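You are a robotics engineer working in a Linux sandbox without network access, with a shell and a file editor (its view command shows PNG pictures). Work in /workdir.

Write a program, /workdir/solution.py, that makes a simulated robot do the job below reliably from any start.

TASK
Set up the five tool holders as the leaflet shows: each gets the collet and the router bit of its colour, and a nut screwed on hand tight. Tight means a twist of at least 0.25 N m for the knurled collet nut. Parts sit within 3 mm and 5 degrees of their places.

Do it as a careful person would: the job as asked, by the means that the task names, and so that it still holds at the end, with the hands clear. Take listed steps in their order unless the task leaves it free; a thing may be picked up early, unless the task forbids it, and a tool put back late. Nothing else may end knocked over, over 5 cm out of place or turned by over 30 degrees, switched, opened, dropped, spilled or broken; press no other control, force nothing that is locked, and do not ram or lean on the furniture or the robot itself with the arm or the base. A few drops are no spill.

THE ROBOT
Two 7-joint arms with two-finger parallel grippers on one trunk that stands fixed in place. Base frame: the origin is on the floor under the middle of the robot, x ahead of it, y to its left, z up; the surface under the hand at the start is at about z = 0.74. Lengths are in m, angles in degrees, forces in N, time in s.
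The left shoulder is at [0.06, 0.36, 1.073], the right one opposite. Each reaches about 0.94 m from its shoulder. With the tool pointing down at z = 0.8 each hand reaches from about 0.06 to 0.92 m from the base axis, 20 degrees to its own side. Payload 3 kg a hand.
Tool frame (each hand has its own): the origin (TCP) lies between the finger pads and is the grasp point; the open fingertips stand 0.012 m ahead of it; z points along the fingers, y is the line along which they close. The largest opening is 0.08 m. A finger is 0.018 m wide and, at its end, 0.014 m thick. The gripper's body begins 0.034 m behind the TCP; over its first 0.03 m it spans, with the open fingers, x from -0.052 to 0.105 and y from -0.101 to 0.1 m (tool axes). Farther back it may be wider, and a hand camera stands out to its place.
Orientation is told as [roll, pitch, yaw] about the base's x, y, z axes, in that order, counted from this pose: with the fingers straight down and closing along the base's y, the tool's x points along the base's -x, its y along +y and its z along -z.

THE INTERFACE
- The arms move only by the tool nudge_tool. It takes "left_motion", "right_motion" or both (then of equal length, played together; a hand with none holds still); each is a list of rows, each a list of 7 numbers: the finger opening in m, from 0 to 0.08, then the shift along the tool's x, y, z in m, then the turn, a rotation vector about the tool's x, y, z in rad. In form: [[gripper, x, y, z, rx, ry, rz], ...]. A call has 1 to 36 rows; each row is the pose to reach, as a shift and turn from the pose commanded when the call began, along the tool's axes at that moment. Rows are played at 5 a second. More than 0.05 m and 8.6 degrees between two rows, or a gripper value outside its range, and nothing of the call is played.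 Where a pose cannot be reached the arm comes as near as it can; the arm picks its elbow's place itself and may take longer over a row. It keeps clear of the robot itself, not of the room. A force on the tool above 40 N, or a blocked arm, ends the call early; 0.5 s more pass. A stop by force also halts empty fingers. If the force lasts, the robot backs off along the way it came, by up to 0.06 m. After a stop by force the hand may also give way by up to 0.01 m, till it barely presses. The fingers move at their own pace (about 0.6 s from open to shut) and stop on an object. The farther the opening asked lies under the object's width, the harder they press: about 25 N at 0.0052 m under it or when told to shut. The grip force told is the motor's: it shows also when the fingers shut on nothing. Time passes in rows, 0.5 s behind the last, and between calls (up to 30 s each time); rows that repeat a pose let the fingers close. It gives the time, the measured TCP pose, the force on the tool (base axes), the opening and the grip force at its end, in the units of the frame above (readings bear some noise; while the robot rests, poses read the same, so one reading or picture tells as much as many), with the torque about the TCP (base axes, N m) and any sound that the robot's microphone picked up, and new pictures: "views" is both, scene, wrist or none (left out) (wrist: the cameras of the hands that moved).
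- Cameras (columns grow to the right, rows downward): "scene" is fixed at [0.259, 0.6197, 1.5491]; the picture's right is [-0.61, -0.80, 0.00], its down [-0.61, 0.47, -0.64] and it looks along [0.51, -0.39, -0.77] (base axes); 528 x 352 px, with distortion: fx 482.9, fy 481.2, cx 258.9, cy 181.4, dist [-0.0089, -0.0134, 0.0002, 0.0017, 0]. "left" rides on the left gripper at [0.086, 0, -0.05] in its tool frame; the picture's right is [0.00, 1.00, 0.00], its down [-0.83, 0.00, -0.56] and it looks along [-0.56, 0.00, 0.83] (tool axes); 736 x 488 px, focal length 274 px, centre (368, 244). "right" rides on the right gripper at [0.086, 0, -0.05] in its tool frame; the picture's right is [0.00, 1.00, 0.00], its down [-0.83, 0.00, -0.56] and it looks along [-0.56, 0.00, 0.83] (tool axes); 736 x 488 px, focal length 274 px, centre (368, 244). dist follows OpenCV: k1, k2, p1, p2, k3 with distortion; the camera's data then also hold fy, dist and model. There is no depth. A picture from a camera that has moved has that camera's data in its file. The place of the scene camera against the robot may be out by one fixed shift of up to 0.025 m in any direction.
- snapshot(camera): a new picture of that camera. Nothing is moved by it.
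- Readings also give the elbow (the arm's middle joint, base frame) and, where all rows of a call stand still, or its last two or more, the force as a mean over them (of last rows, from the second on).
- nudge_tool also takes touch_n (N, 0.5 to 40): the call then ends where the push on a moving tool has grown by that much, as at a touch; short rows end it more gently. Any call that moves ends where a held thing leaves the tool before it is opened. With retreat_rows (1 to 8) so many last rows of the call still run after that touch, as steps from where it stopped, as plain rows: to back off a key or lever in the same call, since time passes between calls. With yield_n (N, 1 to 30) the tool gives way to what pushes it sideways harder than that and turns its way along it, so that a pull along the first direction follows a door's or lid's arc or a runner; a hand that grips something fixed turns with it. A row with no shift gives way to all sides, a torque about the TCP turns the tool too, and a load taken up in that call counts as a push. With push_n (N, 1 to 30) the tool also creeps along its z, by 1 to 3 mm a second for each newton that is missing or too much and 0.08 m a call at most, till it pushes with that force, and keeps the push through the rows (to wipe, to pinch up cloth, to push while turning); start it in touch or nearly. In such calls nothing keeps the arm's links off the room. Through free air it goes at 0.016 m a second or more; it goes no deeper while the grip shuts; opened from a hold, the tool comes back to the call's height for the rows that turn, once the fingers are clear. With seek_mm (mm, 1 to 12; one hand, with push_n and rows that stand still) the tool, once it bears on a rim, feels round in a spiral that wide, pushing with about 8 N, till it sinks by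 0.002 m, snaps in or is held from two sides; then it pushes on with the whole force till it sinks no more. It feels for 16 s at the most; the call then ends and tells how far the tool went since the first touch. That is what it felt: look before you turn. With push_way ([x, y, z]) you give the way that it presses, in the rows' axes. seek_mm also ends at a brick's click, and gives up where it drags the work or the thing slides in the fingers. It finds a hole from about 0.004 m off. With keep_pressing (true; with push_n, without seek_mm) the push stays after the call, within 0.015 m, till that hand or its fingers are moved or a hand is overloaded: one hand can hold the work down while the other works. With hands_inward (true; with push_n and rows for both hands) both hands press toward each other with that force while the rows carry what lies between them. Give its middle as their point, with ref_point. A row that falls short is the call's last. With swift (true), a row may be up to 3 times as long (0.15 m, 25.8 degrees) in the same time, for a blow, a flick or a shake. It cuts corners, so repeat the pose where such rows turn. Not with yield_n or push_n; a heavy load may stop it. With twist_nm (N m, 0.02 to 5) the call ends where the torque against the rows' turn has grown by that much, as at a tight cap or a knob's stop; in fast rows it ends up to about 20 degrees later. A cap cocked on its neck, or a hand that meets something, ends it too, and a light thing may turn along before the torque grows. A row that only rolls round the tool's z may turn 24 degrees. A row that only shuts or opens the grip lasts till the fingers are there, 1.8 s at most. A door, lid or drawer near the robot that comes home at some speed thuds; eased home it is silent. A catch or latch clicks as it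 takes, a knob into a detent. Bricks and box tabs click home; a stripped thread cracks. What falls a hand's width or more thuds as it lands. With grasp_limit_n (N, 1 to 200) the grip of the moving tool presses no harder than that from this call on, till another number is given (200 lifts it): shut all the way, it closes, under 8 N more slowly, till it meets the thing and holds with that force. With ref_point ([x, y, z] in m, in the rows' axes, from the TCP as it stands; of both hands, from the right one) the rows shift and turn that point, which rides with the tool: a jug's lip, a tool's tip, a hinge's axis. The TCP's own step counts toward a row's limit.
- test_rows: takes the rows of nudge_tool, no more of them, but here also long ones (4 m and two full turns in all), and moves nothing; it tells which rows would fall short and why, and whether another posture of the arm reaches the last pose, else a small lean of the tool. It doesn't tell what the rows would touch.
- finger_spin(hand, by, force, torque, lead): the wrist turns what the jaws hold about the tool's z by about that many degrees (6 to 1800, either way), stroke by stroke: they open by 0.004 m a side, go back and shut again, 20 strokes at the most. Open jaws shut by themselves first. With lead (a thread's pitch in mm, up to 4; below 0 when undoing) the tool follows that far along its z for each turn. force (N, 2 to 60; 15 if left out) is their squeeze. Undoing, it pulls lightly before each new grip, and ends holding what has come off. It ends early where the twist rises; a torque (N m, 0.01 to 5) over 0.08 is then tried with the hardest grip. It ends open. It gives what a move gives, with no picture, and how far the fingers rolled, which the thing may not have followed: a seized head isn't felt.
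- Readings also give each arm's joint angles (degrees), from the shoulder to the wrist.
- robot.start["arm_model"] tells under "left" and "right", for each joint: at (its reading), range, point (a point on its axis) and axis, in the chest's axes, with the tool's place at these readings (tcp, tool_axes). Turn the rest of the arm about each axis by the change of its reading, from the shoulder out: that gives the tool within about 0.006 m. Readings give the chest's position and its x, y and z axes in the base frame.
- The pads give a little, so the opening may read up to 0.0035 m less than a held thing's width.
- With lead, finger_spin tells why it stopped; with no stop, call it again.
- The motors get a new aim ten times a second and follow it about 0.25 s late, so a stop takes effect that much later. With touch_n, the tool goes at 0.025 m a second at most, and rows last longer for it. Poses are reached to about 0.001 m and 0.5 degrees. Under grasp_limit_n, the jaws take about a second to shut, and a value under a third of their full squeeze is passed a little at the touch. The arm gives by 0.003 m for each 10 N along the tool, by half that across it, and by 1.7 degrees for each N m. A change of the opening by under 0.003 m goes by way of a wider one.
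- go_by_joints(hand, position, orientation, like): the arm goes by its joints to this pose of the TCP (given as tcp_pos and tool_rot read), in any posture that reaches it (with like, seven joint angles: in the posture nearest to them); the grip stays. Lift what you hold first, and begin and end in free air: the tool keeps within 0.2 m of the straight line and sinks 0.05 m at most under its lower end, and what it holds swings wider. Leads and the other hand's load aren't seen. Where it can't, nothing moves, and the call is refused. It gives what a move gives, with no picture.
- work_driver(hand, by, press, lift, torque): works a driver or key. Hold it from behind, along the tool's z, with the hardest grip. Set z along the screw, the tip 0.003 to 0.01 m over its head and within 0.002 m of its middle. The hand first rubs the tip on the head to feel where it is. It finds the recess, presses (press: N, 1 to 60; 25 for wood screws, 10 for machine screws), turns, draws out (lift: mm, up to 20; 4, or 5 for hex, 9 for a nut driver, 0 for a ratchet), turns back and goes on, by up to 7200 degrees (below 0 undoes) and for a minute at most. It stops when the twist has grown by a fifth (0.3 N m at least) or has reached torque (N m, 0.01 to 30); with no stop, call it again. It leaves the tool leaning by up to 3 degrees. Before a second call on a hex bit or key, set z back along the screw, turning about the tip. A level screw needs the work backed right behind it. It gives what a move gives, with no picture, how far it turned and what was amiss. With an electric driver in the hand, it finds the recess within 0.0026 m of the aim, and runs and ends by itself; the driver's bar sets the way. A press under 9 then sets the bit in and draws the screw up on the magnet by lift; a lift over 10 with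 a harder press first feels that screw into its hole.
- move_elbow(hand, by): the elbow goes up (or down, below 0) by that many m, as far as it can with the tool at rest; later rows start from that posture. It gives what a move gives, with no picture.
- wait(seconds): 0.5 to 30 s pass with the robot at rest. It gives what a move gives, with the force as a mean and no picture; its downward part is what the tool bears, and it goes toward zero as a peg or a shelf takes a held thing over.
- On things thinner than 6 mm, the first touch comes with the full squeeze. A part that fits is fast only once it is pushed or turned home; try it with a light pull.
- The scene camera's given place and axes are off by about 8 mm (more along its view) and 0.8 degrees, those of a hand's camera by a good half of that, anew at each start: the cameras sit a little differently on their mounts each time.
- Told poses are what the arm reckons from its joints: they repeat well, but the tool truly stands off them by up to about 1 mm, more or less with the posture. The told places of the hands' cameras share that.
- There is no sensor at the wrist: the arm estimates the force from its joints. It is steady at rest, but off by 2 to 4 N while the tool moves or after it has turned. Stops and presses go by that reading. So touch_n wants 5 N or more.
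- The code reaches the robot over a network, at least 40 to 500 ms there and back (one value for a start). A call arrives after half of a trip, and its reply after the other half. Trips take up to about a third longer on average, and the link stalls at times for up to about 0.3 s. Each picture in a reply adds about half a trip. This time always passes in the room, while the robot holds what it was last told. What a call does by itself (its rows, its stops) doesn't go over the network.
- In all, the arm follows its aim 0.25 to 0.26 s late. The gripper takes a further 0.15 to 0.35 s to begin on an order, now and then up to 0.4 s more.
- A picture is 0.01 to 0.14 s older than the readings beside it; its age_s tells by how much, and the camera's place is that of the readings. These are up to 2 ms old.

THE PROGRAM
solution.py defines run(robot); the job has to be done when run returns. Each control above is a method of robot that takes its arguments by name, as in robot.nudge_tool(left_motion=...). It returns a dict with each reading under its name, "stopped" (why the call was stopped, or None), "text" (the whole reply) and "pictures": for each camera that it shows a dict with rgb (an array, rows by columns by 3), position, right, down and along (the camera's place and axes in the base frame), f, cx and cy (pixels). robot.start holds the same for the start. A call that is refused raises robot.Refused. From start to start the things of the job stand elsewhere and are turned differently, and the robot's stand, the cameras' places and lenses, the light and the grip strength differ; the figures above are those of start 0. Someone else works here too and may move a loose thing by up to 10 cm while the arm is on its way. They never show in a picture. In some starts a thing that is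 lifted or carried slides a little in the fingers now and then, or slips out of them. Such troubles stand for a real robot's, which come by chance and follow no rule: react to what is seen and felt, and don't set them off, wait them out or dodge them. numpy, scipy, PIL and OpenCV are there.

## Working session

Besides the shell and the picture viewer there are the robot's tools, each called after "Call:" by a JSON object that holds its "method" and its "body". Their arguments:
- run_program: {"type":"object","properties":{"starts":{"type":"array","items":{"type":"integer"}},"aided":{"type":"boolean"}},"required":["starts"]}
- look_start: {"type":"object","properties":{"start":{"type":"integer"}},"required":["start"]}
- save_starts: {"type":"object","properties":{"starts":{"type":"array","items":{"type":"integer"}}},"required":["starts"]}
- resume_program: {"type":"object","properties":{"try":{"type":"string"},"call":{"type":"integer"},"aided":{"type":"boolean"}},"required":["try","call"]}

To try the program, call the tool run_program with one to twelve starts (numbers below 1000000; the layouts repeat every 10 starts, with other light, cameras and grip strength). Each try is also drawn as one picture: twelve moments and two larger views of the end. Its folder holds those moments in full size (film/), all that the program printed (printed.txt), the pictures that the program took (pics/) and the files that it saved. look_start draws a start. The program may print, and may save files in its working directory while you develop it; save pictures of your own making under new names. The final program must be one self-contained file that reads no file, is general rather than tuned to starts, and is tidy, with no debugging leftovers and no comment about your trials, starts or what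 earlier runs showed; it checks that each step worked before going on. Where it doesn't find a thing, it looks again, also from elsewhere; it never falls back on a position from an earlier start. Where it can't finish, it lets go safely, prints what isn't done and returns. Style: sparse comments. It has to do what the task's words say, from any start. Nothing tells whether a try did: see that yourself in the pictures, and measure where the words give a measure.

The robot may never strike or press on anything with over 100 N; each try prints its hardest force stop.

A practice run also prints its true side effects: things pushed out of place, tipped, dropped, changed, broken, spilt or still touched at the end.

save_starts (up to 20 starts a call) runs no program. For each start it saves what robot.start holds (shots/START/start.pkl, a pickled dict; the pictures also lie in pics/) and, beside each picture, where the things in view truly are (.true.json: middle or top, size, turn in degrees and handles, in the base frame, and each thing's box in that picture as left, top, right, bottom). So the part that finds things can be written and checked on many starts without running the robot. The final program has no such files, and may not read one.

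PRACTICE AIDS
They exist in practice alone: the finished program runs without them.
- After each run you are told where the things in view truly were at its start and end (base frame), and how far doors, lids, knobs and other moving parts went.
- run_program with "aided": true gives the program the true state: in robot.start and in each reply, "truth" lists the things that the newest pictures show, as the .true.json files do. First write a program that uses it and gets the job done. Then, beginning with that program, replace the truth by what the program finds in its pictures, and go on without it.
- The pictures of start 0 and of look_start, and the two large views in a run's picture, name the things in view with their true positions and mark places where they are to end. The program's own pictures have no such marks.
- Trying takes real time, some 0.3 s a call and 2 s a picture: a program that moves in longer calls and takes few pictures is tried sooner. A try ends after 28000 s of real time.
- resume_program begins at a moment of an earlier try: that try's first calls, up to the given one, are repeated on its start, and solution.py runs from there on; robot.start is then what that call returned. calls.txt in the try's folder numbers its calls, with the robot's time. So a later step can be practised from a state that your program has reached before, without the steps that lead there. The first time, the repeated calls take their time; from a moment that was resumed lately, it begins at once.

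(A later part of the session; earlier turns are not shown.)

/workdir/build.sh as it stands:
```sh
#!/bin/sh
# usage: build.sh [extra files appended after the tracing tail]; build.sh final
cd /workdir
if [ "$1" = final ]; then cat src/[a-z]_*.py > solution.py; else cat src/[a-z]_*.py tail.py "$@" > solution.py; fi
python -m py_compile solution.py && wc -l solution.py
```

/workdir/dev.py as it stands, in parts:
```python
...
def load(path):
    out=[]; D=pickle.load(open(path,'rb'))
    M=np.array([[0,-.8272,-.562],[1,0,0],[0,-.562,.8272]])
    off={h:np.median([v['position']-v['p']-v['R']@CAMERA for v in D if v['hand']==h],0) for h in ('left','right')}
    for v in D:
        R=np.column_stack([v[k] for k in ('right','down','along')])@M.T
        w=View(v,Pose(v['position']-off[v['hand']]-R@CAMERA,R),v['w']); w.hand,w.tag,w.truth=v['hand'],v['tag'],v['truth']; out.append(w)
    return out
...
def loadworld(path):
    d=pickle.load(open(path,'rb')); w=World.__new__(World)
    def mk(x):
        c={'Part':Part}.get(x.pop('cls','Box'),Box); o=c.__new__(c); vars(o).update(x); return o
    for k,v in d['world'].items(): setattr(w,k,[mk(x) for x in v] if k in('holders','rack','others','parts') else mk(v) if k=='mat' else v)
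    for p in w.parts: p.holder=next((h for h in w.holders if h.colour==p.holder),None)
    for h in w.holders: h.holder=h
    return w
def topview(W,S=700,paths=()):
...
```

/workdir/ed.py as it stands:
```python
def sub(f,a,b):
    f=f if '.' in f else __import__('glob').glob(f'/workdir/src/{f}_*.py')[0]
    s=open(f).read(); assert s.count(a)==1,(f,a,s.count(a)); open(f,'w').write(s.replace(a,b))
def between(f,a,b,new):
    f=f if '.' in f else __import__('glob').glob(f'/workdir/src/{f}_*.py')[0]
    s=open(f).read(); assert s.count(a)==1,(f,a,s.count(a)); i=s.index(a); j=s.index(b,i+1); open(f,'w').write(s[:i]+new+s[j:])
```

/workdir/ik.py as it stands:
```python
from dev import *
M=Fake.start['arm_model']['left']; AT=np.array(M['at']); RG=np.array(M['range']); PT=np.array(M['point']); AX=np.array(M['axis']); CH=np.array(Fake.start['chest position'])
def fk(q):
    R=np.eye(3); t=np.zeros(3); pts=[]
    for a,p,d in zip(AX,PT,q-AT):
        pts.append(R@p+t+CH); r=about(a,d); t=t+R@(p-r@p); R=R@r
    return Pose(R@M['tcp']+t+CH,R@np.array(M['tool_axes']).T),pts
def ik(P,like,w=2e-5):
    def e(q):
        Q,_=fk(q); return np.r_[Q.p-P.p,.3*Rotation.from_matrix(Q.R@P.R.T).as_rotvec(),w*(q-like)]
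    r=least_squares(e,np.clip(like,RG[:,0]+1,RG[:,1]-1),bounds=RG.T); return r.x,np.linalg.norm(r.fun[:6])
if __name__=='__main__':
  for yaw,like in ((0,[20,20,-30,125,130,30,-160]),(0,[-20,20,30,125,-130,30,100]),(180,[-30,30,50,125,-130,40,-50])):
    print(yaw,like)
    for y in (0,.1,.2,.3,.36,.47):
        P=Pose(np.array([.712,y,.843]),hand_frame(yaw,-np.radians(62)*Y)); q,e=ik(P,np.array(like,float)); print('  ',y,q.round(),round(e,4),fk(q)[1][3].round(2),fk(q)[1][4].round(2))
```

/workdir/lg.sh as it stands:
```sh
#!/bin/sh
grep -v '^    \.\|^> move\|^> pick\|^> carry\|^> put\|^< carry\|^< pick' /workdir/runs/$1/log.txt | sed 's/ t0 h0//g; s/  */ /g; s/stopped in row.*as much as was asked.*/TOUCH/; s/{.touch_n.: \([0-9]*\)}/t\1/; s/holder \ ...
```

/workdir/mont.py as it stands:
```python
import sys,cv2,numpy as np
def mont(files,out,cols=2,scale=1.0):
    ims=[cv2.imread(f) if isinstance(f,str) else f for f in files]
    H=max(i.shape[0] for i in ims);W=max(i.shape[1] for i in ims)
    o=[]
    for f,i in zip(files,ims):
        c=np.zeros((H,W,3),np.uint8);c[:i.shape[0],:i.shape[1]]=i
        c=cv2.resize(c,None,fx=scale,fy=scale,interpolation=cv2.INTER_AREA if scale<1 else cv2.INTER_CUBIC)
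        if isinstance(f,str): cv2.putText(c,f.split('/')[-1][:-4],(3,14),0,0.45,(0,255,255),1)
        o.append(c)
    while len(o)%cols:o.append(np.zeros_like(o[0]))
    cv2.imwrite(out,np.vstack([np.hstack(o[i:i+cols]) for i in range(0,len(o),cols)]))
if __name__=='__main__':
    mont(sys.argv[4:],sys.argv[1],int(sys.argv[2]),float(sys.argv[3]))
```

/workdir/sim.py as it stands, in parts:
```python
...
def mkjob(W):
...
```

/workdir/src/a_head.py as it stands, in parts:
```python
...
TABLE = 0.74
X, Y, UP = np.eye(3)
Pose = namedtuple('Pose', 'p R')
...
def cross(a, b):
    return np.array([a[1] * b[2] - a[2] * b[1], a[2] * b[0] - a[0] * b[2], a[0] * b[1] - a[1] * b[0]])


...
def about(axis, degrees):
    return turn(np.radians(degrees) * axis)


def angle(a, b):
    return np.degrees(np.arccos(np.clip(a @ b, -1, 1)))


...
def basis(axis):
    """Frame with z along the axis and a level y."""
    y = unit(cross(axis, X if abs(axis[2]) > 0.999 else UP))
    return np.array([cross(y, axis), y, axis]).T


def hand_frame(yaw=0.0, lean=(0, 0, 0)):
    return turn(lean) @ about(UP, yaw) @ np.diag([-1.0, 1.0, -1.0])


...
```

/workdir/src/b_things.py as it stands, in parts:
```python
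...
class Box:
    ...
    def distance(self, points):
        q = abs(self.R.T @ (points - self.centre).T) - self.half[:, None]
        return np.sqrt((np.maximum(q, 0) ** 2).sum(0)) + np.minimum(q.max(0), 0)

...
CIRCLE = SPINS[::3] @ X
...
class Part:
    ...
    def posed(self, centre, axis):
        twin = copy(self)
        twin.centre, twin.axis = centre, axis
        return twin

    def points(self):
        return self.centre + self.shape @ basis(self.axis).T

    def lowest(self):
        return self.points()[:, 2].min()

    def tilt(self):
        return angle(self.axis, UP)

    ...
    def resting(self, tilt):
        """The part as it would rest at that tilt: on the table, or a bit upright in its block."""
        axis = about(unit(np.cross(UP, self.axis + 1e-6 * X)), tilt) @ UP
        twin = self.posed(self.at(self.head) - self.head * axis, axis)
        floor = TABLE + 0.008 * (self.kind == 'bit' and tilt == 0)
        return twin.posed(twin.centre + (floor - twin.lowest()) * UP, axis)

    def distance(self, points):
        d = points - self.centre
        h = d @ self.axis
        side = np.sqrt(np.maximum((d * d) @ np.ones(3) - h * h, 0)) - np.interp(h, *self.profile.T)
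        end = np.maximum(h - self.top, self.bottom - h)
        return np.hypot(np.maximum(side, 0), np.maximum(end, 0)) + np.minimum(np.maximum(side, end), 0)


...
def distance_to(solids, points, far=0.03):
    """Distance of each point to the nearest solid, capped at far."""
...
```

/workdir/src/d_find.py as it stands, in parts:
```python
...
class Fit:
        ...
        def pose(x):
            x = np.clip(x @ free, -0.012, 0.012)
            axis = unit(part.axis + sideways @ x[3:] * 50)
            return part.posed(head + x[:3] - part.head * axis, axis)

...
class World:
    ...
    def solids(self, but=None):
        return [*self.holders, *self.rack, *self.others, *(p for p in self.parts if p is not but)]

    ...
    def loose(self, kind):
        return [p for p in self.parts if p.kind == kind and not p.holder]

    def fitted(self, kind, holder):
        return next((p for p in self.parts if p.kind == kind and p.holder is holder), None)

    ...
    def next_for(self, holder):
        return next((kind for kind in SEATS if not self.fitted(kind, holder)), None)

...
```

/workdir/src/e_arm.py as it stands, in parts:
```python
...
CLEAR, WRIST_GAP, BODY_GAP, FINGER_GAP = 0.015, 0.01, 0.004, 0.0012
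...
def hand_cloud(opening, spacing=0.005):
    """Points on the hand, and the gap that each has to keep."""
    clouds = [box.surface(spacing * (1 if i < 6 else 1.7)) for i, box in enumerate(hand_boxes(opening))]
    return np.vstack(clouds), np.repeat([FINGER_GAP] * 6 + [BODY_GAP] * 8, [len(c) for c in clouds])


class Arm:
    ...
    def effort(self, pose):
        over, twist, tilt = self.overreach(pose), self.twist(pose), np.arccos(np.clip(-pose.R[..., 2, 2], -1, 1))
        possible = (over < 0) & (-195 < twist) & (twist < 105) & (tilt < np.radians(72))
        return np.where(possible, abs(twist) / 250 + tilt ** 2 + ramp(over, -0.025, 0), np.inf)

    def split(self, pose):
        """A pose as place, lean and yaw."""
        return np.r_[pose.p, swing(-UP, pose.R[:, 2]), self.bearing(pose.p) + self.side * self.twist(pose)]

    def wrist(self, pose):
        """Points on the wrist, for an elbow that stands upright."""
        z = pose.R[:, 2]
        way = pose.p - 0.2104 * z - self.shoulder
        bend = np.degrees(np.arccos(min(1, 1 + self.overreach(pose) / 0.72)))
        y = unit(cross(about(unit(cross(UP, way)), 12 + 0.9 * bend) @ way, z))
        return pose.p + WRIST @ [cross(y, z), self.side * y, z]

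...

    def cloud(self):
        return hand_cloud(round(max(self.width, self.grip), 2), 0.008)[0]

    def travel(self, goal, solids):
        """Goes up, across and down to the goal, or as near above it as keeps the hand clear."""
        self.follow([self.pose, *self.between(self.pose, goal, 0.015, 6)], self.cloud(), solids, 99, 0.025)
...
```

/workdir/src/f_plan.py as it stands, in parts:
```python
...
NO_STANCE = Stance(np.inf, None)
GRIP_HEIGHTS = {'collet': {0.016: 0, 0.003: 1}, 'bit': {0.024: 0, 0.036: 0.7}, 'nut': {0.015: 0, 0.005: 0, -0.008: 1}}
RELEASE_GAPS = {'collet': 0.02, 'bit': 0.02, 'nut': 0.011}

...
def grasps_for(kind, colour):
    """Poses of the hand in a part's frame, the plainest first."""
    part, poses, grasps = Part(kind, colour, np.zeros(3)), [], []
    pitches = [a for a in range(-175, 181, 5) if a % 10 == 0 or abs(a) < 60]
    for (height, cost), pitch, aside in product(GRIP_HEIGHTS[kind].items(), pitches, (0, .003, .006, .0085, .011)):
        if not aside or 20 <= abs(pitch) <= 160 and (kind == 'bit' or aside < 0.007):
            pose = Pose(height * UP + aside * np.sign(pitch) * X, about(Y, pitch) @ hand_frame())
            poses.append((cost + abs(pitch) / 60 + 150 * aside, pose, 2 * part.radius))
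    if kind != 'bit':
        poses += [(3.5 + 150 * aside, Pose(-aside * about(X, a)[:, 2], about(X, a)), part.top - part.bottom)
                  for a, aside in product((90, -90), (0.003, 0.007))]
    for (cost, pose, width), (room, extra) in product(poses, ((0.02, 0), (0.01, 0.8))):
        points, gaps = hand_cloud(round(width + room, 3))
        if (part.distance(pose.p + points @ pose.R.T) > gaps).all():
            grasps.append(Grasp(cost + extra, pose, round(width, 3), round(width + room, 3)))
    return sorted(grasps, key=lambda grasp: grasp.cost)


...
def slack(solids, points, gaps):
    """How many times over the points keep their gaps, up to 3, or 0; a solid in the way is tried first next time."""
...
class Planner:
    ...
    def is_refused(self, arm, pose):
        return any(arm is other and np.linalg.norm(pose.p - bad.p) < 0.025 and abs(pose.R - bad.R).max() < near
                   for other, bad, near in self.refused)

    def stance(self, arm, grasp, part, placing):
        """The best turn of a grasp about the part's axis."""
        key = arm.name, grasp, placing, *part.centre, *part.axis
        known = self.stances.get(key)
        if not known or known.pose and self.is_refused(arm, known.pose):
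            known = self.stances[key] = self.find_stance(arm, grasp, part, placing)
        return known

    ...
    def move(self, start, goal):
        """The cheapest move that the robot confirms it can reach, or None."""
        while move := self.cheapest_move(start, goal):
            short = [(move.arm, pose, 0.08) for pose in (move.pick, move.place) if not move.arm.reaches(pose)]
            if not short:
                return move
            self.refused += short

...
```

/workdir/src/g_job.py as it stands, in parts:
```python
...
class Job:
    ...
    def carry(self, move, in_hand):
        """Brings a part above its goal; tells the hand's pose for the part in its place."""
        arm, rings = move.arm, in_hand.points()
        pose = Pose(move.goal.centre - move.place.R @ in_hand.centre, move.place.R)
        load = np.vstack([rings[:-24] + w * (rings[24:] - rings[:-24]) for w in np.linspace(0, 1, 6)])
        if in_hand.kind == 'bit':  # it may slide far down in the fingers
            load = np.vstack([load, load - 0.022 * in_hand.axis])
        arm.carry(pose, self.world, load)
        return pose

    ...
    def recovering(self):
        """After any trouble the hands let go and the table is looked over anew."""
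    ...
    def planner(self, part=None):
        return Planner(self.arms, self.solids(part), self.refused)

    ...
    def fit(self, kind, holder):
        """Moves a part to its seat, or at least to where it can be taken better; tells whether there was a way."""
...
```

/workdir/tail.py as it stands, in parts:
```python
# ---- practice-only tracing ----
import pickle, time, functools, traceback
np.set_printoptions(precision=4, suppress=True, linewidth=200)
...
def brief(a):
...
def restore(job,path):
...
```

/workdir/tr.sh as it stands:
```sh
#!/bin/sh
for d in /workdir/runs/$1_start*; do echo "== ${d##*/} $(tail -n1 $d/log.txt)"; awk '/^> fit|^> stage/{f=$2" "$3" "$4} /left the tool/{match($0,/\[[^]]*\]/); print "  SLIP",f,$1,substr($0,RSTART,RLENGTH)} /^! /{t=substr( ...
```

```bash
cd /workdir && ./tr.sh 031 200
```

```text
== 031_start30 END real 1041 clock 1462.7 calls 689
 found
== 031_start31 END real 1267 clock 1875.0 calls 817
 found <orange collet [0.7205 0.363 0.7625] t39 h98>
 ! fit collet <blue the blue collet is not where it was thought to be
 found <blue collet [ 0.805 -0.025 0.76 ]>
 FORCE fit nut <red 758
== 031_start32 END real 1417 clock 2243.6 calls 996
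 found
 ! fit collet <blue the blue collet is not where it was thought to be
 found <blue collet [0.6562 0.2348 0.76 ]>
 SLIP fit collet <blue 167 [0.6593, 0.2153, 0.8244]
 found <blue collet [0.6559 0.2349 0.76 ]>
 SLIP fit collet <yellow 246 [0.6602, 0.434, 0.8134]
 found <yellow collet [0.657 0.4754 0.7607]>
 SLIP fit collet <yellow 311 [0.6598, 0.2589, 0.8531]
 found <yellow collet [0.6462 0.267 0.7544] t82 h164>
== 031_start33 END real 1183 clock 1687.5 calls 778
 found missing [('black', ['nut'])]
 found <black nut [0.6218 0.0203 0.753 ]>
== 031_start34 END real 1128 clock 1720.8 calls 725
 found
 ! fit collet <yellow the yellow collet is not where it was thought to be
 found <yellow collet [0.7886 0.7416 0.76 ]>
== 031_start35 END real 1295 clock 1879.2 calls 824
 found
 ! stage_nuts [call 163 the black nut is not where it was thought to be
 found <black nut [0.8598 0.0004 0.753 ]>
 FORCE fit nut <red 740
== 031_start36 END real 1118 clock 1596.5 calls 697
 found
== 031_start37 END real 1414 clock 2099.3 calls 1006
 found
 SLIP fit nut <orange 276 [0.8462, -0.2852, 0.7884]
 found <black nut [ 0.8612 -0.2709 0.753 ]>
 SLIP fit nut <yellow 694 [0.6876, 0.0233, 0.9424]
 found <black nut [ 0.6052 -0.0319 0.753 ]>
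 ! fit nut <red the left arm fell short
 found
== 031_start38 END real 1329 clock 1901.5 calls 853
 found
 SLIP fit bit <yellow 259 [0.791, -0.2016, 0.8499]
 found <yellow bit [ 0.7907 -0.2036 0.7466] t88 h98>
 found <yellow bit [ 0.7907 -0.2038 0.7466] t88 h98>
 found <yellow bit [ 0.7908 -0.2042 0.7466] t88 h98>
 SLIP fit nut <blue 636 [0.6259, 0.0042, 0.8322]
 found <black nut [ 0.5982 -0.0203 0.753 ]> <yellow bit [ 0.7907 -0.2037 0.7466] t88 h98>
== 031_start39 END real 1155 clock 1715.0 calls 721
 found
```

View /workdir/runs/031_start38/film.png

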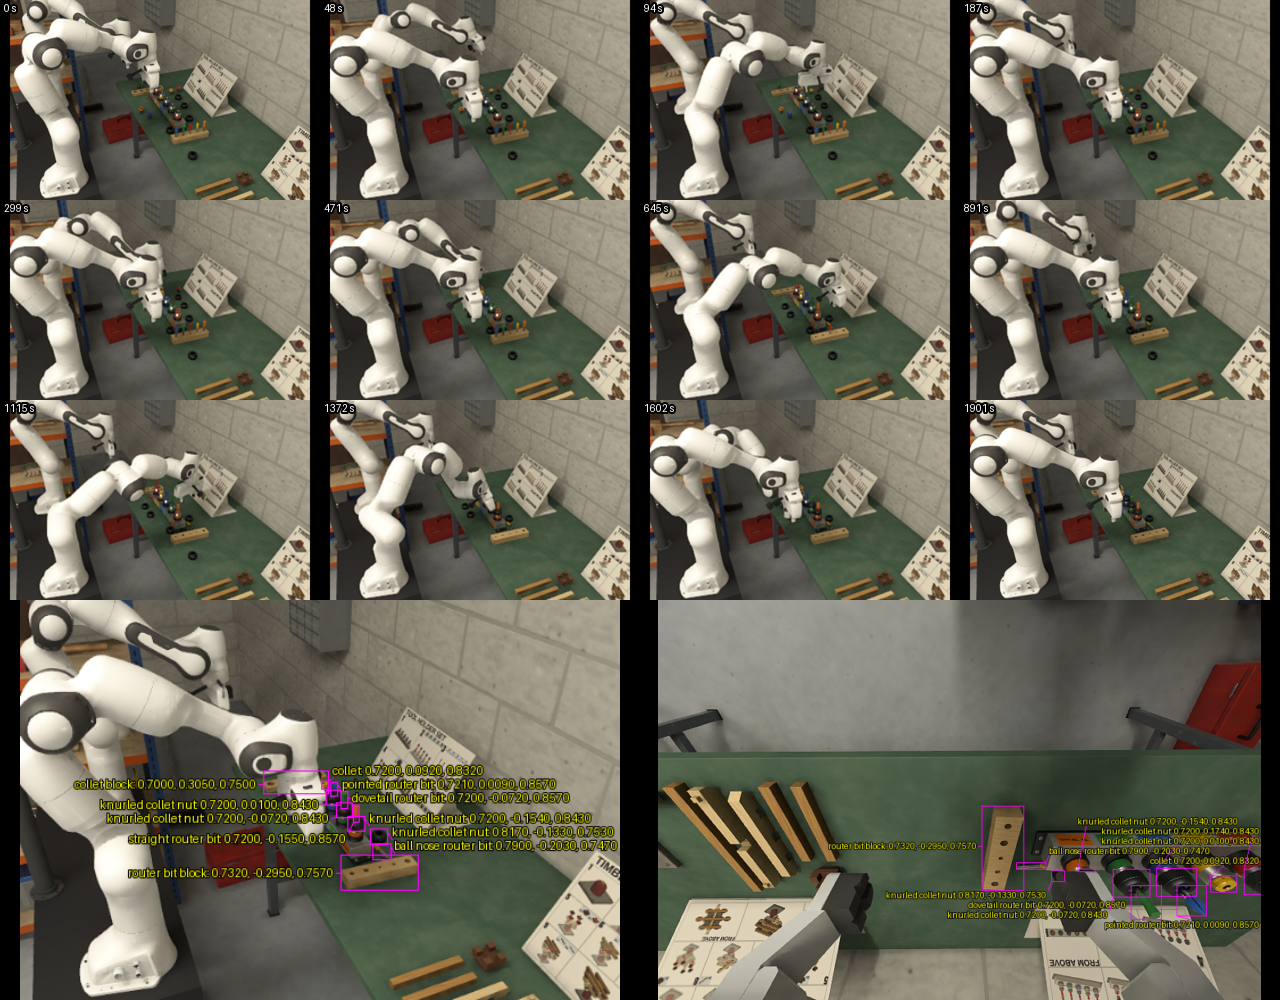

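```bash
cd /workdir && export OPENBLAS_NUM_THREADS=1 && ls runs/031_start38/*.pkl && ./lg.sh 031_start38 170 | sed -n '/fit bit <yellow/,/fit nut/p' | head -60; python - <<'E'
from dev import *
f=sorted(glob.glob(f'runs/031_start38/state[0-9]*.pkl'),key=lambda f:int(f.split('state')[-1][:-4]))
f=[x for x in f if int(x.split('state')[-1][:-4])>259][0]; W=loadworld(f); print(f)
cv2.imwrite('v/a.png',topview(W,1200)[200:750,700:])
E
```

```text
runs/031_start38/state.pkl
runs/031_start38/state105.pkl
runs/031_start38/state122.pkl
runs/031_start38/state192.pkl
runs/031_start38/state209.pkl
runs/031_start38/state228.pkl
runs/031_start38/state247.pkl
runs/031_start38/state312.pkl
runs/031_start38/state324.pkl
runs/031_start38/state398.pkl
runs/031_start38/state458.pkl
runs/031_start38/state470.pkl
runs/031_start38/state53.pkl
runs/031_start38/state547.pkl
runs/031_start38/state624.pkl
runs/031_start38/state68.pkl
runs/031_start38/state692.pkl
runs/031_start38/state769.pkl
runs/031_start38/state87.pkl
> fit bit <yellow holder> [call 247 clock 614.1 real 610]
< move Move(0.3 right g[0. 0. 0.024][ 0. -5. 0.] o0.034 pick[ 0.7762 -0.2979 0.817 ][ 0. -5. 5.] place[0.7209 0.0911 0.882 ][ 0. -5. 35.] <yellow bit [0.7209 0.0911 0.857
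 shows True <yellow bit [ 0.7762 -0.2981 0.793 ]> moved [-0. -0.1 0. ] q 0.86 view 44
 257 r t7 [0.7761, -0.2981, 0.8164] [0.0, -4.9, 5.2] w 0.0336 F [0.2, 0.2, -0.1] T [-0.03, 0.01, -0.07]
 259 r [0.791, -0.2016, 0.8499] [0.0, -4.9, 4.8] w 0.0 F [-3.1, -0.3, -0.1] q [10 48 3 80 -4 47 10] STOPPED stopped in row 17 (right hand): the held thing left the tool; 
! carry TROUBLE the part slipped out of the fingers
! put TROUBLE the part slipped out of the fingers
! fit TROUBLE the part slipped out of the fingers
> let_go [call 259 clock 641.6 real 622]
> survey [call 261 clock 644.8 real 623]
 found <yellow bit [ 0.7907 -0.2036 0.7466] t88 h98> missing []
> fit bit <yellow holder> [call 312 clock 743.6 real 678]
> examine <yellow bit [ 0.7907 -0.2036 0.7466] t88 h98> [call 312 clock 743.6 real 678]
> relay [call 324 clock 786.6 real 706]
> relay [call 324 clock 786.6 real 706]
< fit False 28s
> fit bit <red holder> [call 324 clock 786.6 real 706]
< move Move(0.8 right g[0. 0. 0.024][ 0. -20. 0.] o0.032 pick[ 0.7319 -0.2953 0.817 ][ 0. -20. 5.] place[0.721 0.1731 0.882 ][ 0. -20. 40.] <red bit [0.721 0.1731 0.857 ]
 shows True <red bit [ 0.732 -0.2951 0.793 ]> moved [0.1 0.3 0. ] q 0.79 view 69
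 331 r t7 [0.7321, -0.295, 0.8163] [0.0, -20.2, 4.9] w 0.0325 F [0.6, -0.5, 0.3] T [-0.06, -0.01, 0.02]
 336 r t7 [0.7211, 0.1732, 0.8914] [0.1, -19.8, 40.3] w 0.0109 F [-0.9, 0.9, -0.4] T [-0.14, 0.03, 0.08]
 337 r t7 [0.7215, 0.1735, 0.8804] [-0.4, -20.1, 40.0] w 0.0109 F [0.3, 0.8, 3.1] T [-0.05, -0.13, -0.01]
 shows True <red bit [0.721 0.1731 0.857 ]> moved [0. 0. 0.] q 0.86 view 70
< fit True 26s
> survey [call 341 clock 835.8 real 732]
 found <yellow bit [ 0.7907 -0.2038 0.7466] t88 h98> missing []
> fit bit <yellow holder> [call 398 clock 943.1 real 788]
> examine <yellow bit [ 0.7907 -0.2038 0.7466] t88 h98> [call 398 clock 943.1 real 788]
> relay [call 410 clock 985.8 real 823]
> relay [call 410 clock 985.8 real 823]
< fit False 35s
> survey [call 410 clock 985.8 real 823]
 found <yellow bit [ 0.7908 -0.2042 0.7466] t88 h98> missing []
> fit bit <yellow holder> [call 458 clock 1090.5 real 878]
> examine <yellow bit [ 0.7908 -0.2042 0.7466] t88 h98> [call 458 clock 1090.5 real 878]
> relay [call 470 clock 1133.1 real 913]
> relay [call 470 clock 1133.1 real 913]
< fit False 36s
> fit nut <orange holder> [call 470 clock 1133.1 real 914]
runs/031_start38/state312.pkl
```

View /workdir/v/a.png

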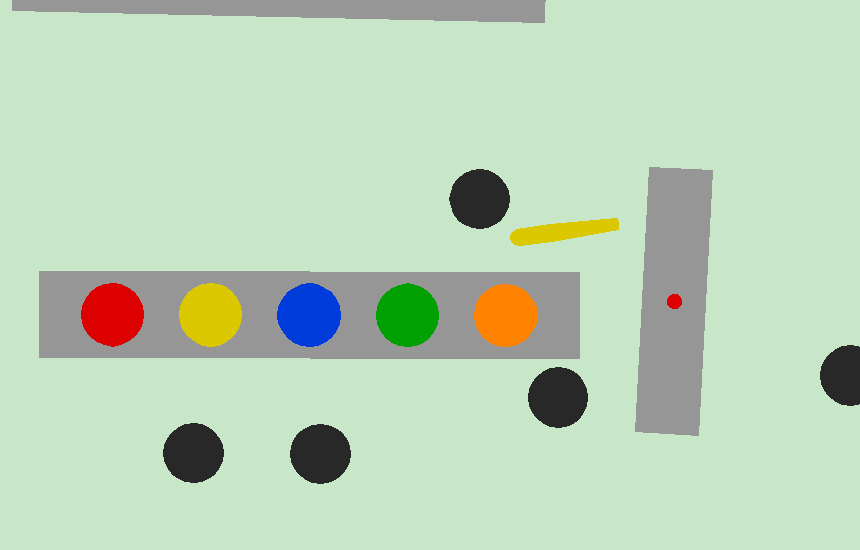

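```bash
cd /workdir && export OPENBLAS_NUM_THREADS=1 && cp -r src src_031 && cat > mc_make.py <<'E'
# sample lying poses of bits along real carry routes
from sim import *
import copy as C
rng=np.random.default_rng(0); cases=[]
for s in range(30,40):
    fs=sorted(glob.glob(f'runs/031_start{s}/state[0-9]*.pkl'),key=lambda f:int(f.split('state')[-1][:-4]))
    for f in fs:
        W=loadworld(f)
        if W.loose('collet') or not W.loose('bit') or any(p.tilt()>5 for p in W.parts): continue
        h=next(h for h in W.holders if W.next_for(h)=='bit')
        job,R=mkjob(W); job.verbose=False; job.fit('bit',h); route=np.array([q.p for q in R.carries[0]])
        W=loadworld(f); part=next(p for p in W.loose('bit') if p.colour==h.colour); n=0
        for _ in range(200):
            k=rng.integers(len(route)-3); d=route[k+3]-route[k]
            if np.hypot(*d[:2])<.01: continue
            a=np.degrees(np.arctan2(d[1],d[0]))+rng.normal()*25; ax=about(UP,a)@X
            r=part.posed(route[k]+.04*ax+rng.normal()*.025*cross(ax,UP),ax).resting(88); P=r.points()
            if distance_to(W.solids(part),(P+P[::-1,None])/2).min()>0 and W.mat.distance(P).max()<0:
                cases.append((f,h.colour,r.centre,r.axis)); n+=1
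                if n==3: break
pickle.dump(cases,open('mc_bits.pkl','wb')); print(len(cases))
E
timeout 550 python mc_make.py
```

```text
147
```

```bash
cd /workdir && export OPENBLAS_NUM_THREADS=1 && python - <<'E'
from ed import *
sub('f',"""GRIP_HEIGHTS = {'collet': {0.016: 0, 0.003: 1}, 'bit': {0.024: 0, 0.036: 0.7}, 'nut': {0.015: 0, 0.005: 0, -0.008: 1}}
""","""GRIP_HEIGHTS = {'collet': {0.016: 0, 0.003: 1}, 'bit': {0.024: 0, 0.036: 0.7, -0.008: 3, -0.035: 3.5},
                'nut': {0.015: 0, 0.005: 0, -0.008: 1}}
""")
sub('f',"""            poses.append((cost + abs(pitch) / 60 + 150 * aside, pose, 2 * part.radius))
""","""            radius = part.profile[0, 1] if kind == 'bit' and height < 0 else part.radius
            poses.append((cost + abs(pitch) / 60 + 150 * aside, pose, 2 * radius))
""")
sub('b',"""    def lowest(self):""","""    def cloud(self):
        rings, n = self.points(), len(CIRCLE)
        return np.linspace(rings[:-n], rings[n:], 6).reshape(-1, 3)

    def lowest(self):""")
sub('g',"""        arm, rings = move.arm, in_hand.points()
""","""        arm, load = move.arm, in_hand.cloud()
""")
sub('g',"""        load = np.vstack([rings[:-24] + w * (rings[24:] - rings[:-24]) for w in np.linspace(0, 1, 6)])
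""","")
open('src/f_plan.py','a').write('''
    def can_grasp(self, part):
        return any(self.stance(arm, grasp, part, False).pose
                   for grasp, arm in product(grasps_for(part.kind, part.colour), self.arms))

    def stroke(self, part, way, length):
        """An arm and the two poses between which its shut fingertips push a part that far, or None."""
        points, gaps = hand_cloud(0)
        solids = [s for s in self.solids if np.linalg.norm(s.centre - part.centre) < s.size + 0.25 + length]
        for lean, yaw, aside in product((0, 15, -15, 30, -30, 45, -45), range(0, 360, 30), (0, 0.006, -0.006)):
            R = hand_frame(yaw, np.radians(lean) * about(UP, yaw) @ Y)
            cloud = points @ R.T
            p = np.r_[part.centre[:2], TABLE + 0.002 - cloud[:, 2].min()] + aside * cross(way, UP)
            while part.distance(p + cloud).min() < 0.003:
                p -= 0.002 * way
            poses = [Pose(p + s * way, R) for s in np.arange(0, length + 0.01, 0.01)]
            for arm in self.arms:
                if all(arm.effort(q) < np.inf and not self.is_refused(arm, q) and slack(solids, q.p + cloud, gaps)
                       and slack(solids, arm.wrist(q), WRIST_GAP) for q in poses):
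                    return arm, poses[0], poses[-1]

    def shove(self, part, mat):
        """The shortest stroke that brings a part on the table to where it can be grasped, or None."""
        ways = [about(UP, a) @ basis(part.axis)[:, 1] for a in (0, 180, 90, 270, 70, 110, 250, 290)]
        for length in np.arange(0.01, 0.3, 0.01):
            for way in list(ways):
                goal = part.posed(part.centre + length * way, part.axis)
                free = distance_to(self.solids, goal.cloud()).min() > -0.002 and mat.distance(goal.cloud()).max() < -0.05
                if not (stroke := free and self.stroke(part, way, length)):
                    ways = [w for w in ways if w is not way]
                elif self.can_grasp(goal):
                    return stroke
''')
E
cat > mc_run.py <<'E'
from sim import *
cases=pickle.load(open('mc_bits.pkl','rb')); k0=int(sys.argv[1]); sel=[int(a) for a in sys.argv[2:]] or range(k0,len(cases),2)
for k in sel:
    f,c,centre,axis=cases[k]; W=loadworld(f); part=next(p for p in W.loose('bit') if p.colour==c); part.centre,part.axis=centre,axis
    job,R=mkjob(W); P=job.planner(part); t=time.time()
    g=next((g for g,a in product(grasps_for('bit',c),P.arms) if P.stance(a,g,part,False).pose),None)
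    if g: print(k,'grasp',(g.pose.p*1e3)[::2],round(time.time()-t),flush=True); continue
    s=P.shove(part,W.mat)
    print(k,'SHOVE' if s else 'NONE',brief(part),s and ((s[2].p-s[1].p).round(3),round(angle(s[1].R[:,2],-UP))),round(time.time()-t),flush=True)
E
(timeout 560 python mc_run.py 0 > o1 2>&1 &  timeout 560 python mc_run.py 1 > o2 2>&1; wait); cat o1 o2 | awk '{print $2, ($2=="grasp" && $0~/-[0-9]/)?"shank":""}' | sort | uniq -c; grep -hv grasp o1 o2
```

```text
      7 NONE 
     15 SHOVE 
      1 grasp 
     11 grasp shank
0 SHOVE <orange bit [ 0.828 -0.055  0.75 ] t88 h86> (array([-0.003,  0.01 ,  0.   ]), 15) 12
2 NONE <orange bit [ 0.806 -0.021  0.75 ] t88 h118> None 25
4 SHOVE <green bit [0.65  0.042 0.749] t88 h63> (array([-0.004, -0.03 ,  0.   ]), 45) 38
8 SHOVE <blue bit [ 0.63  -0.045  0.749] t88 h102> (array([-0.005,  0.008,  0.   ]), 45) 16
14 SHOVE <red bit [0.626 0.154 0.746] t88 h86> (array([-0.03 ,  0.002,  0.   ]), 45) 22
18 SHOVE <green bit [ 0.661 -0.028  0.749] t88 h81> (array([-0.008, -0.049,  0.   ]), 30) 55
20 NONE <green bit [ 0.672 -0.065  0.749] t88 h87> None 16
22 NONE <blue bit [0.665 0.009 0.749] t88 h99> None 111
24 NONE <yellow bit [ 0.646 -0.005  0.747] t88 h95> None 130
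26 SHOVE <yellow bit [0.647 0.09  0.747] t88 h104> (array([0.022, 0.199, 0.   ]), 30) 109
28 SHOVE <red bit [0.635 0.206 0.746] t88 h140> (array([0.006, 0.008, 0.   ]), 45) 2
30 NONE <orange bit [ 0.777 -0.143  0.75 ] t88 h173> None 13
3 SHOVE <green bit [ 0.662 -0.003  0.749] t88 h74> (array([-0.01 ,  0.003,  0.   ]), 45) 4
5 SHOVE <green bit [0.652 0.023 0.749] t88 h126> (array([-0.023,  0.033,  0.   ]), 45) 25
9 SHOVE <yellow bit [0.665 0.236 0.747] t88 h72> (array([-0.067,  0.022,  0.   ]), 45) 62
11 SHOVE <yellow bit [0.663 0.068 0.747] t88 h77> (array([-0.016, -0.068,  0.   ]), 45) 57
13 SHOVE <red bit [0.653 0.02  0.746] t88 h113> (array([-0.039,  0.092,  0.   ]), 45) 76
19 NONE <green bit [ 0.655 -0.016  0.749] t88 h97> None 115
21 NONE <blue bit [ 0.632 -0.074  0.749] t88 h29> None 32
23 SHOVE <blue bit [ 0.671 -0.017  0.749] t88 h80> (array([-0.02 , -0.035,  0.   ]), 45) 61
25 SHOVE <yellow bit [ 0.64  -0.015  0.747] t88 h115> (array([-0.007,  0.007,  0.   ]), 45) 18
27 SHOVE <red bit [0.659 0.06  0.746] t88 h116> (array([-0.029,  0.028,  0.   ]), 45) 41
```

```bash
cd /workdir && cat > x1.py <<'E'
def main(job):
    restore(job,'/workdir/runs/031_start38/state312.pkl'); job.rounds=1
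    h=job.world.holders[3]
    for _ in range(4):
        with job.recovering():
            if job.world.fitted('bit',h) or not job.fit('bit',h): break
E
./build.sh x1.py; sed -n 308,314p runs/031_start38/calls.txt | cut -c1-150
```

```text
1534 solution.py
308 733.0 s nudge_tool
309 733.8 s nudge_tool
310 738.9 s nudge_tool
311 742.1 s nudge_tool
312 743.6 s go_by_joints
313 754.7 s nudge_tool
314 757.9 s nudge_tool
```

Call:
{"method": "resume_program", "body": {"try": "031_start38", "call": 312, "aided": true}}

```text
start 38: the program ran to its end; ended at 1440 s after 305 calls; force stops 0; side effects: none; picture: runs/032_start38/film.png
truly, at the start (base frame, m): collet middle [0.914, 0.216, 0.76], turned 158.0 degrees; spiral router bit middle [0.732, -0.295, 0.793], turned 177.0 degrees; collet middle [0.848, 0.207, 0.76], turned 10.0 degrees; ball nose router bit middle [0.776, -0.297, 0.793], turned -133.0 degrees; collet middle [0.59, -0.019, 0.76], turned -116.0 degrees; pointed router bit middle [0.644, -0.29, 0.793], turned -83.0 degrees; collet middle [0.655, 0.374, 0.76], turned 18.0 degrees; dovetail router bit middle [0.688, -0.293, 0.793], turned -33.0 degrees; collet middle [0.56, 0.056, 0.76], turned -56.0 degrees; straight router bit middle [0.82, -0.3, 0.793], turned 17.0 degrees; knurled collet nut middle [0.869, 0.128, 0.753], turned 57.0 degrees; knurled collet nut middle [0.857, 0.014, 0.753], turned 63.0 degrees; knurled collet nut middle [0.817, -0.133, 0.753], turned -22.0 degrees; knurled collet nut middle [0.652, -0.199, 0.753], turned -27.0 degrees; knurled collet nut middle [0.67, -0.442, 0.753], turned 25.0 degrees; collet block middle [0.7, 0.305, 0.75], turned -90.0 degrees
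truly, at the end (base frame, m): collet middle [0.72, 0.174, 0.832], turned 151.0 degrees; spiral router bit middle [0.732, -0.295, 0.793], turned 177.0 degrees; collet middle [0.72, 0.092, 0.832], turned 0.0 degrees; ball nose router bit middle [0.792, -0.202, 0.746], turned -169.0 degrees; collet middle [0.72, 0.009, 0.832], turned -113.0 degrees; pointed router bit middle [0.721, 0.009, 0.857], turned -58.0 degrees; collet middle [0.72, -0.072, 0.832], turned -20.0 degrees; dovetail router bit middle [0.72, -0.072, 0.857], turned -14.0 degrees; collet middle [0.72, -0.154, 0.832], turned -81.0 degrees; straight router bit middle [0.72, -0.155, 0.857], turned 28.0 degrees; knurled collet nut middle [0.604, 0.0, 0.753], turned 67.0 degrees; knurled collet nut middle [0.605, 0.105, 0.753], turned -107.0 degrees; knurled collet nut middle [0.817, -0.133, 0.753], turned -22.0 degrees; knurled collet nut middle [0.652, -0.199, 0.753], turned -27.0 degrees; knurled collet nut middle [0.67, -0.442, 0.753], turned 25.0 degrees; collet block middle [0.7, 0.305, 0.75], turned -90.0 degrees
solution.py:1465: UserWarning: Gimbal lock detected. Setting third angle to zero since it is not possible to uniquely determine all angles.
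  if r is not None: note(f'< {name}',brief(r),f'{time.time()-t:.0f}s')
```

```bash
cd /workdir && sed -i 's/^import pickle, time, functools, traceback/import pickle, time, functools, traceback, warnings; warnings.filterwarnings("ignore","Gimbal")/' tail.py; head -45 runs/032_start38/log.txt | cut -c1-260; grep -c . runs/032_start38/log.txt; grep "TROUBLE\|< relay" runs/032_start38/log.txt | cut -c1-260
```

```text
> fit bit <yellow holder [0.7209 0.0911 0.811 ] t0 h0> [call 0 clock 0 real 314]
> examine <yellow bit [ 0.7907 -0.2036  0.7466] t88 h98> [call 0 clock 0 real 314]
    . 1 r  [0.6807, -0.2579, 0.9109] [-0.2, 0.1, -44.1] w 0.0801 F [-1.4, -1.8, -1.4] q [  3  25   6 109  -4  46  56]
    . 2 r  [0.7955, -0.1936, 0.8381] [0.0, 0.1, -65.8] w 0.0801 F [-1.3, -3.6, -3.6] q [11 54  2 71 -2 56 79]
    . 3 r  [0.7954, -0.1937, 0.8382] [0.0, 0.1, -65.8] w 0.0801 F [-1.0, -3.6, -4.3] q [11 53  2 71 -2 56 79]
    . 4 r  [0.8059, -0.1704, 0.8673] [-0.1, -0.1, 14.2] w 0.0801 F [-2.1, 0.1, 0.0] q [  5  56  14  64 -14  62   6]
    . 5 r  [0.8059, -0.1705, 0.8675] [-0.1, -0.1, 14.2] w 0.0801 F [-2.0, 0.0, -0.2] q [  5  56  14  64 -14  62   6]
    . 6 r  [0.7818, -0.1564, 0.9294] [-0.2, 0.1, 104.2] w 0.0801 F [-3.5, 3.5, 1.9] q [ -5  50  31  71 -26  66 -76]
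    . 7 r  [0.7819, -0.1565, 0.9297] [-0.2, 0.1, 104.1] w 0.0801 F [-3.7, 3.4, 1.7] q [ -5  50  31  71 -26  66 -76]
    . 8 r  [0.7676, -0.179, 0.8801] [0.1, 0.0, -170.6] w 0.0801 F [-6.2, 5.5, 1.7] q [ -16   54   44   78  -39   62 -156]
    . 9 r  [0.7676, -0.179, 0.8802] [0.1, 0.0, -170.7] w 0.0801 F [-5.7, 5.5, 1.9] q [ -16   54   44   78  -39   63 -156]
    . 10 r  [0.5791, -0.2988, 0.9806] [0.0, -0.3, 77.0] w 0.0801 F [-1.1, 3.6, 1.0] q [-35   3  42 130  -2  48 -69]
    . 11 r  [0.4502, -0.38, 1.0406] [0.0, 0.2, 0.2] w 0.0801 F [-0.8, 2.2, -1.1] q [-40 -31  36 149  20  59 -20]
    . 12 r  [0.4502, -0.3804, 1.0397] [0.2, -0.2, 0.2] w 0.0801 F [-2.2, -0.5, -0.4] q [ -4 -26   1 150   1  56  -4]
> move [call 12 clock 780.7 real 332]
> relay [call 12 clock 780.7 real 346]
> move [call 12 clock 780.7 real 346]
    test l every row is in reach
< move Move(3.7 left g[-0.0085  0.      0.024 ][  0. -40.   0.] o0.034 pick[ 0.5813 -0.105   0.7559][ -0.  48. 180.] place[0.7129 0.094  0.882 ][ -0. -40. -20.] <yellow bit [0.7209 0.0911 0.857 ] t0 h0>) 5s
> move [call 14 clock 780.7 real 351]
< move Move(7.3 right g[ 0.011  0.    -0.008][-0. 90.  0.] o0.03 pick[ 0.792  -0.2129  0.7573][ -0.   2. -82.] place[ 0.6134 -0.105   0.7593][-0.  2. -0.] <yellow bit [ 0.605  -0.105   0.7466] t88 h180>) 0s
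< relay Move(7.3 right g[ 0.011  0.    -0.008][-0. 90.  0.] o0.03 pick[ 0.792  -0.2129  0.7573][ -0.   2. -82.] place[ 0.6134 -0.105   0.7593][-0.  2. -0.] <yellow bit [ 0.605  -0.105   0.7466] t88 h180>) 5s
> pick [call 16 clock 780.7 real 351]
    . 17 r  [0.6781, -0.2713, 0.8981] [0.3, 1.1, -55.1] w 0.0801 F [-2.2, -4.4, -2.8] q [  2  26   6 110  -2  44  64]
    . 18 r  [0.7924, -0.2141, 0.818] [0.4, 2.2, -82.1] w 0.0801 F [-0.3, -4.2, -2.6] q [10 54  1 74  2 52 92]
    . 19 r  [0.7921, -0.2142, 0.8176] [0.3, 2.2, -82.1] w 0.0801 F [0.2, -4.1, -3.5] q [10 54  1 74  2 52 92]
  shows True <yellow bit [ 0.7909 -0.204   0.7466] t88 h98> moved [0.1 0.6 0. ] q 0.83 err [ 0.9 -1.  -0.4] t88 y-171.0 view 4
    . 20 r  [0.7919, -0.2117, 0.8101] [0.1, 1.8, -82.1] w 0.0297 F [0.2, -4.6, -2.7] q [11 55  0 74  2 52 92]
    21 r {'touch_n': 7} [0.792, -0.2133, 0.7578] [-0.3, 2.1, -82.1] w 0.0297 F [-0.3, 0.4, -2.0] T [0.12, -0.07, -0.05]
    . 22 r  [0.7921, -0.2133, 0.7578] [-0.3, 2.1, -82.1] w 0.0088 F [0.0, 0.2, -2.2] q [11 61  0 70  2 49 92]
! pick TROUBLE the yellow bit was missed
! fit TROUBLE the yellow bit was missed
> let_go [call 22 clock 813.4 real 358]
    . 23 r  [0.7921, -0.2126, 0.7579] [-0.3, 2.1, -82.1] w 0.0185 F [0.3, -0.3, -3.3] q [11 61  0 70  2 49 92]
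    . 24 r  [0.7912, -0.2125, 0.8171] [-0.3, 2.1, -82.1] w 0.0185 F [0.6, 1.3, -0.3] q [11 54  0 74  2 53 92]
> survey [call 24 clock 816.5 real 360]
    . 25 r  [0.5753, -0.3192, 0.9668] [0.9, 0.4, -29.9] w 0.0185 F [-1.1, 3.9, -0.7] q [ -4   3   8 132   1  45  34]
    . 26 r  [0.4507, -0.3792, 1.0404] [0.0, 0.4, -0.3] w 0.0185 F [-1.1, 5.1, -0.5] q [ -4 -25   1 149   0  56  -3]
    . 27 r  [0.4503, -0.3801, 1.0405] [-0.2, 0.0, 0.2] w 0.0185 F [-1.0, 3.7, 0.5] q [ -4 -26   1 150   0  56  -3]
    . 28 l  [0.6027, 0.2791, 1.0] [0.2, 15.1, -0.1] w 0.0801 F [-0.8, 0.3, -3.0] q [  1  13   7 110   0  72   8]
    . 29 l  [0.6022, 0.2796, 0.9993] [0.1, 15.0, -0.1] w 0.0801 F [-0.7, -0.1, -2.5] q [  1  13   7 110   0  72   8]
    . 30 l  [0.583, 0.0302, 0.9997] [0.3, 0.2, 0.3] w 0.0801 F [-2.2, 0.3, -1.6] q [ 18  17  16 108  -6  56  36]
    . 31 l  [0.5829, 0.0304, 1.0001] [0.1, 0.1, 0.2] w 0.0801 F [-2.4, -0.2, -2.0] q [ 18  17  16 108  -5  56  36]
    . 32 l  [0.6828, 0.0797, 1.0] [0.2, 0.3, 60.1] w 0.0801 F [-2.9, -0.7, -2.0] q [20 27  5 91 -2 62 86]
    . 33 l  [0.6827, 0.0796, 0.9999] [0.1, 0.2, 59.9] w 0.0801 F [-2.5, -0.7, -2.0] q [20 27  5 91 -2 62 85]
355
< relay Move(7.3 right g[ 0.011  0.    -0.008][-0. 90.  0.] o0.03 pick[ 0.792  -0.2129  0.7573][ -0.   2. -82.] place[ 0.6134 -0.105   0.7593][-0.  2. -0.] <yellow bit [ 0.605  -0.105   0.7466] t88 h180>) 5s
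! pick TROUBLE the yellow bit was missed
! fit TROUBLE the yellow bit was missed
< relay Move(7.3 right g[ 0.011  0.    -0.008][-0. 90.  0.] o0.03 pick[ 0.7931 -0.2116  0.7573][ -5.   2. -82.] place[ 0.6134 -0.105   0.7593][-0.  2. -0.] <yellow bit [ 0.605  -0.105   0.7466] t88 h180>) 5s
! pick TROUBLE the yellow bit was missed
! fit TROUBLE the yellow bit was missed
< relay Move(7.3 right g[ 0.011  0.    -0.008][-0. 90.  0.] o0.03 pick[ 0.7925 -0.2115  0.7573][ -0.   2. -81.] place[ 0.6134 -0.105   0.7593][-0.  2. -0.] <yellow bit [ 0.605  -0.105   0.7466] t88 h180>) 8s
! pick TROUBLE the yellow bit was missed
! fit TROUBLE the yellow bit was missed
< relay Move(7.3 right g[ 0.011  0.    -0.008][-0. 90.  0.] o0.03 pick[ 0.7932 -0.2114  0.7573][ -0.   2. -81.] place[ 0.6134 -0.105   0.7593][-0.  2. -0.] <yellow bit [ 0.605  -0.105   0.7466] t88 h180>) 6s
! pick TROUBLE the yellow bit was missed
! fit TROUBLE the yellow bit was missed
```

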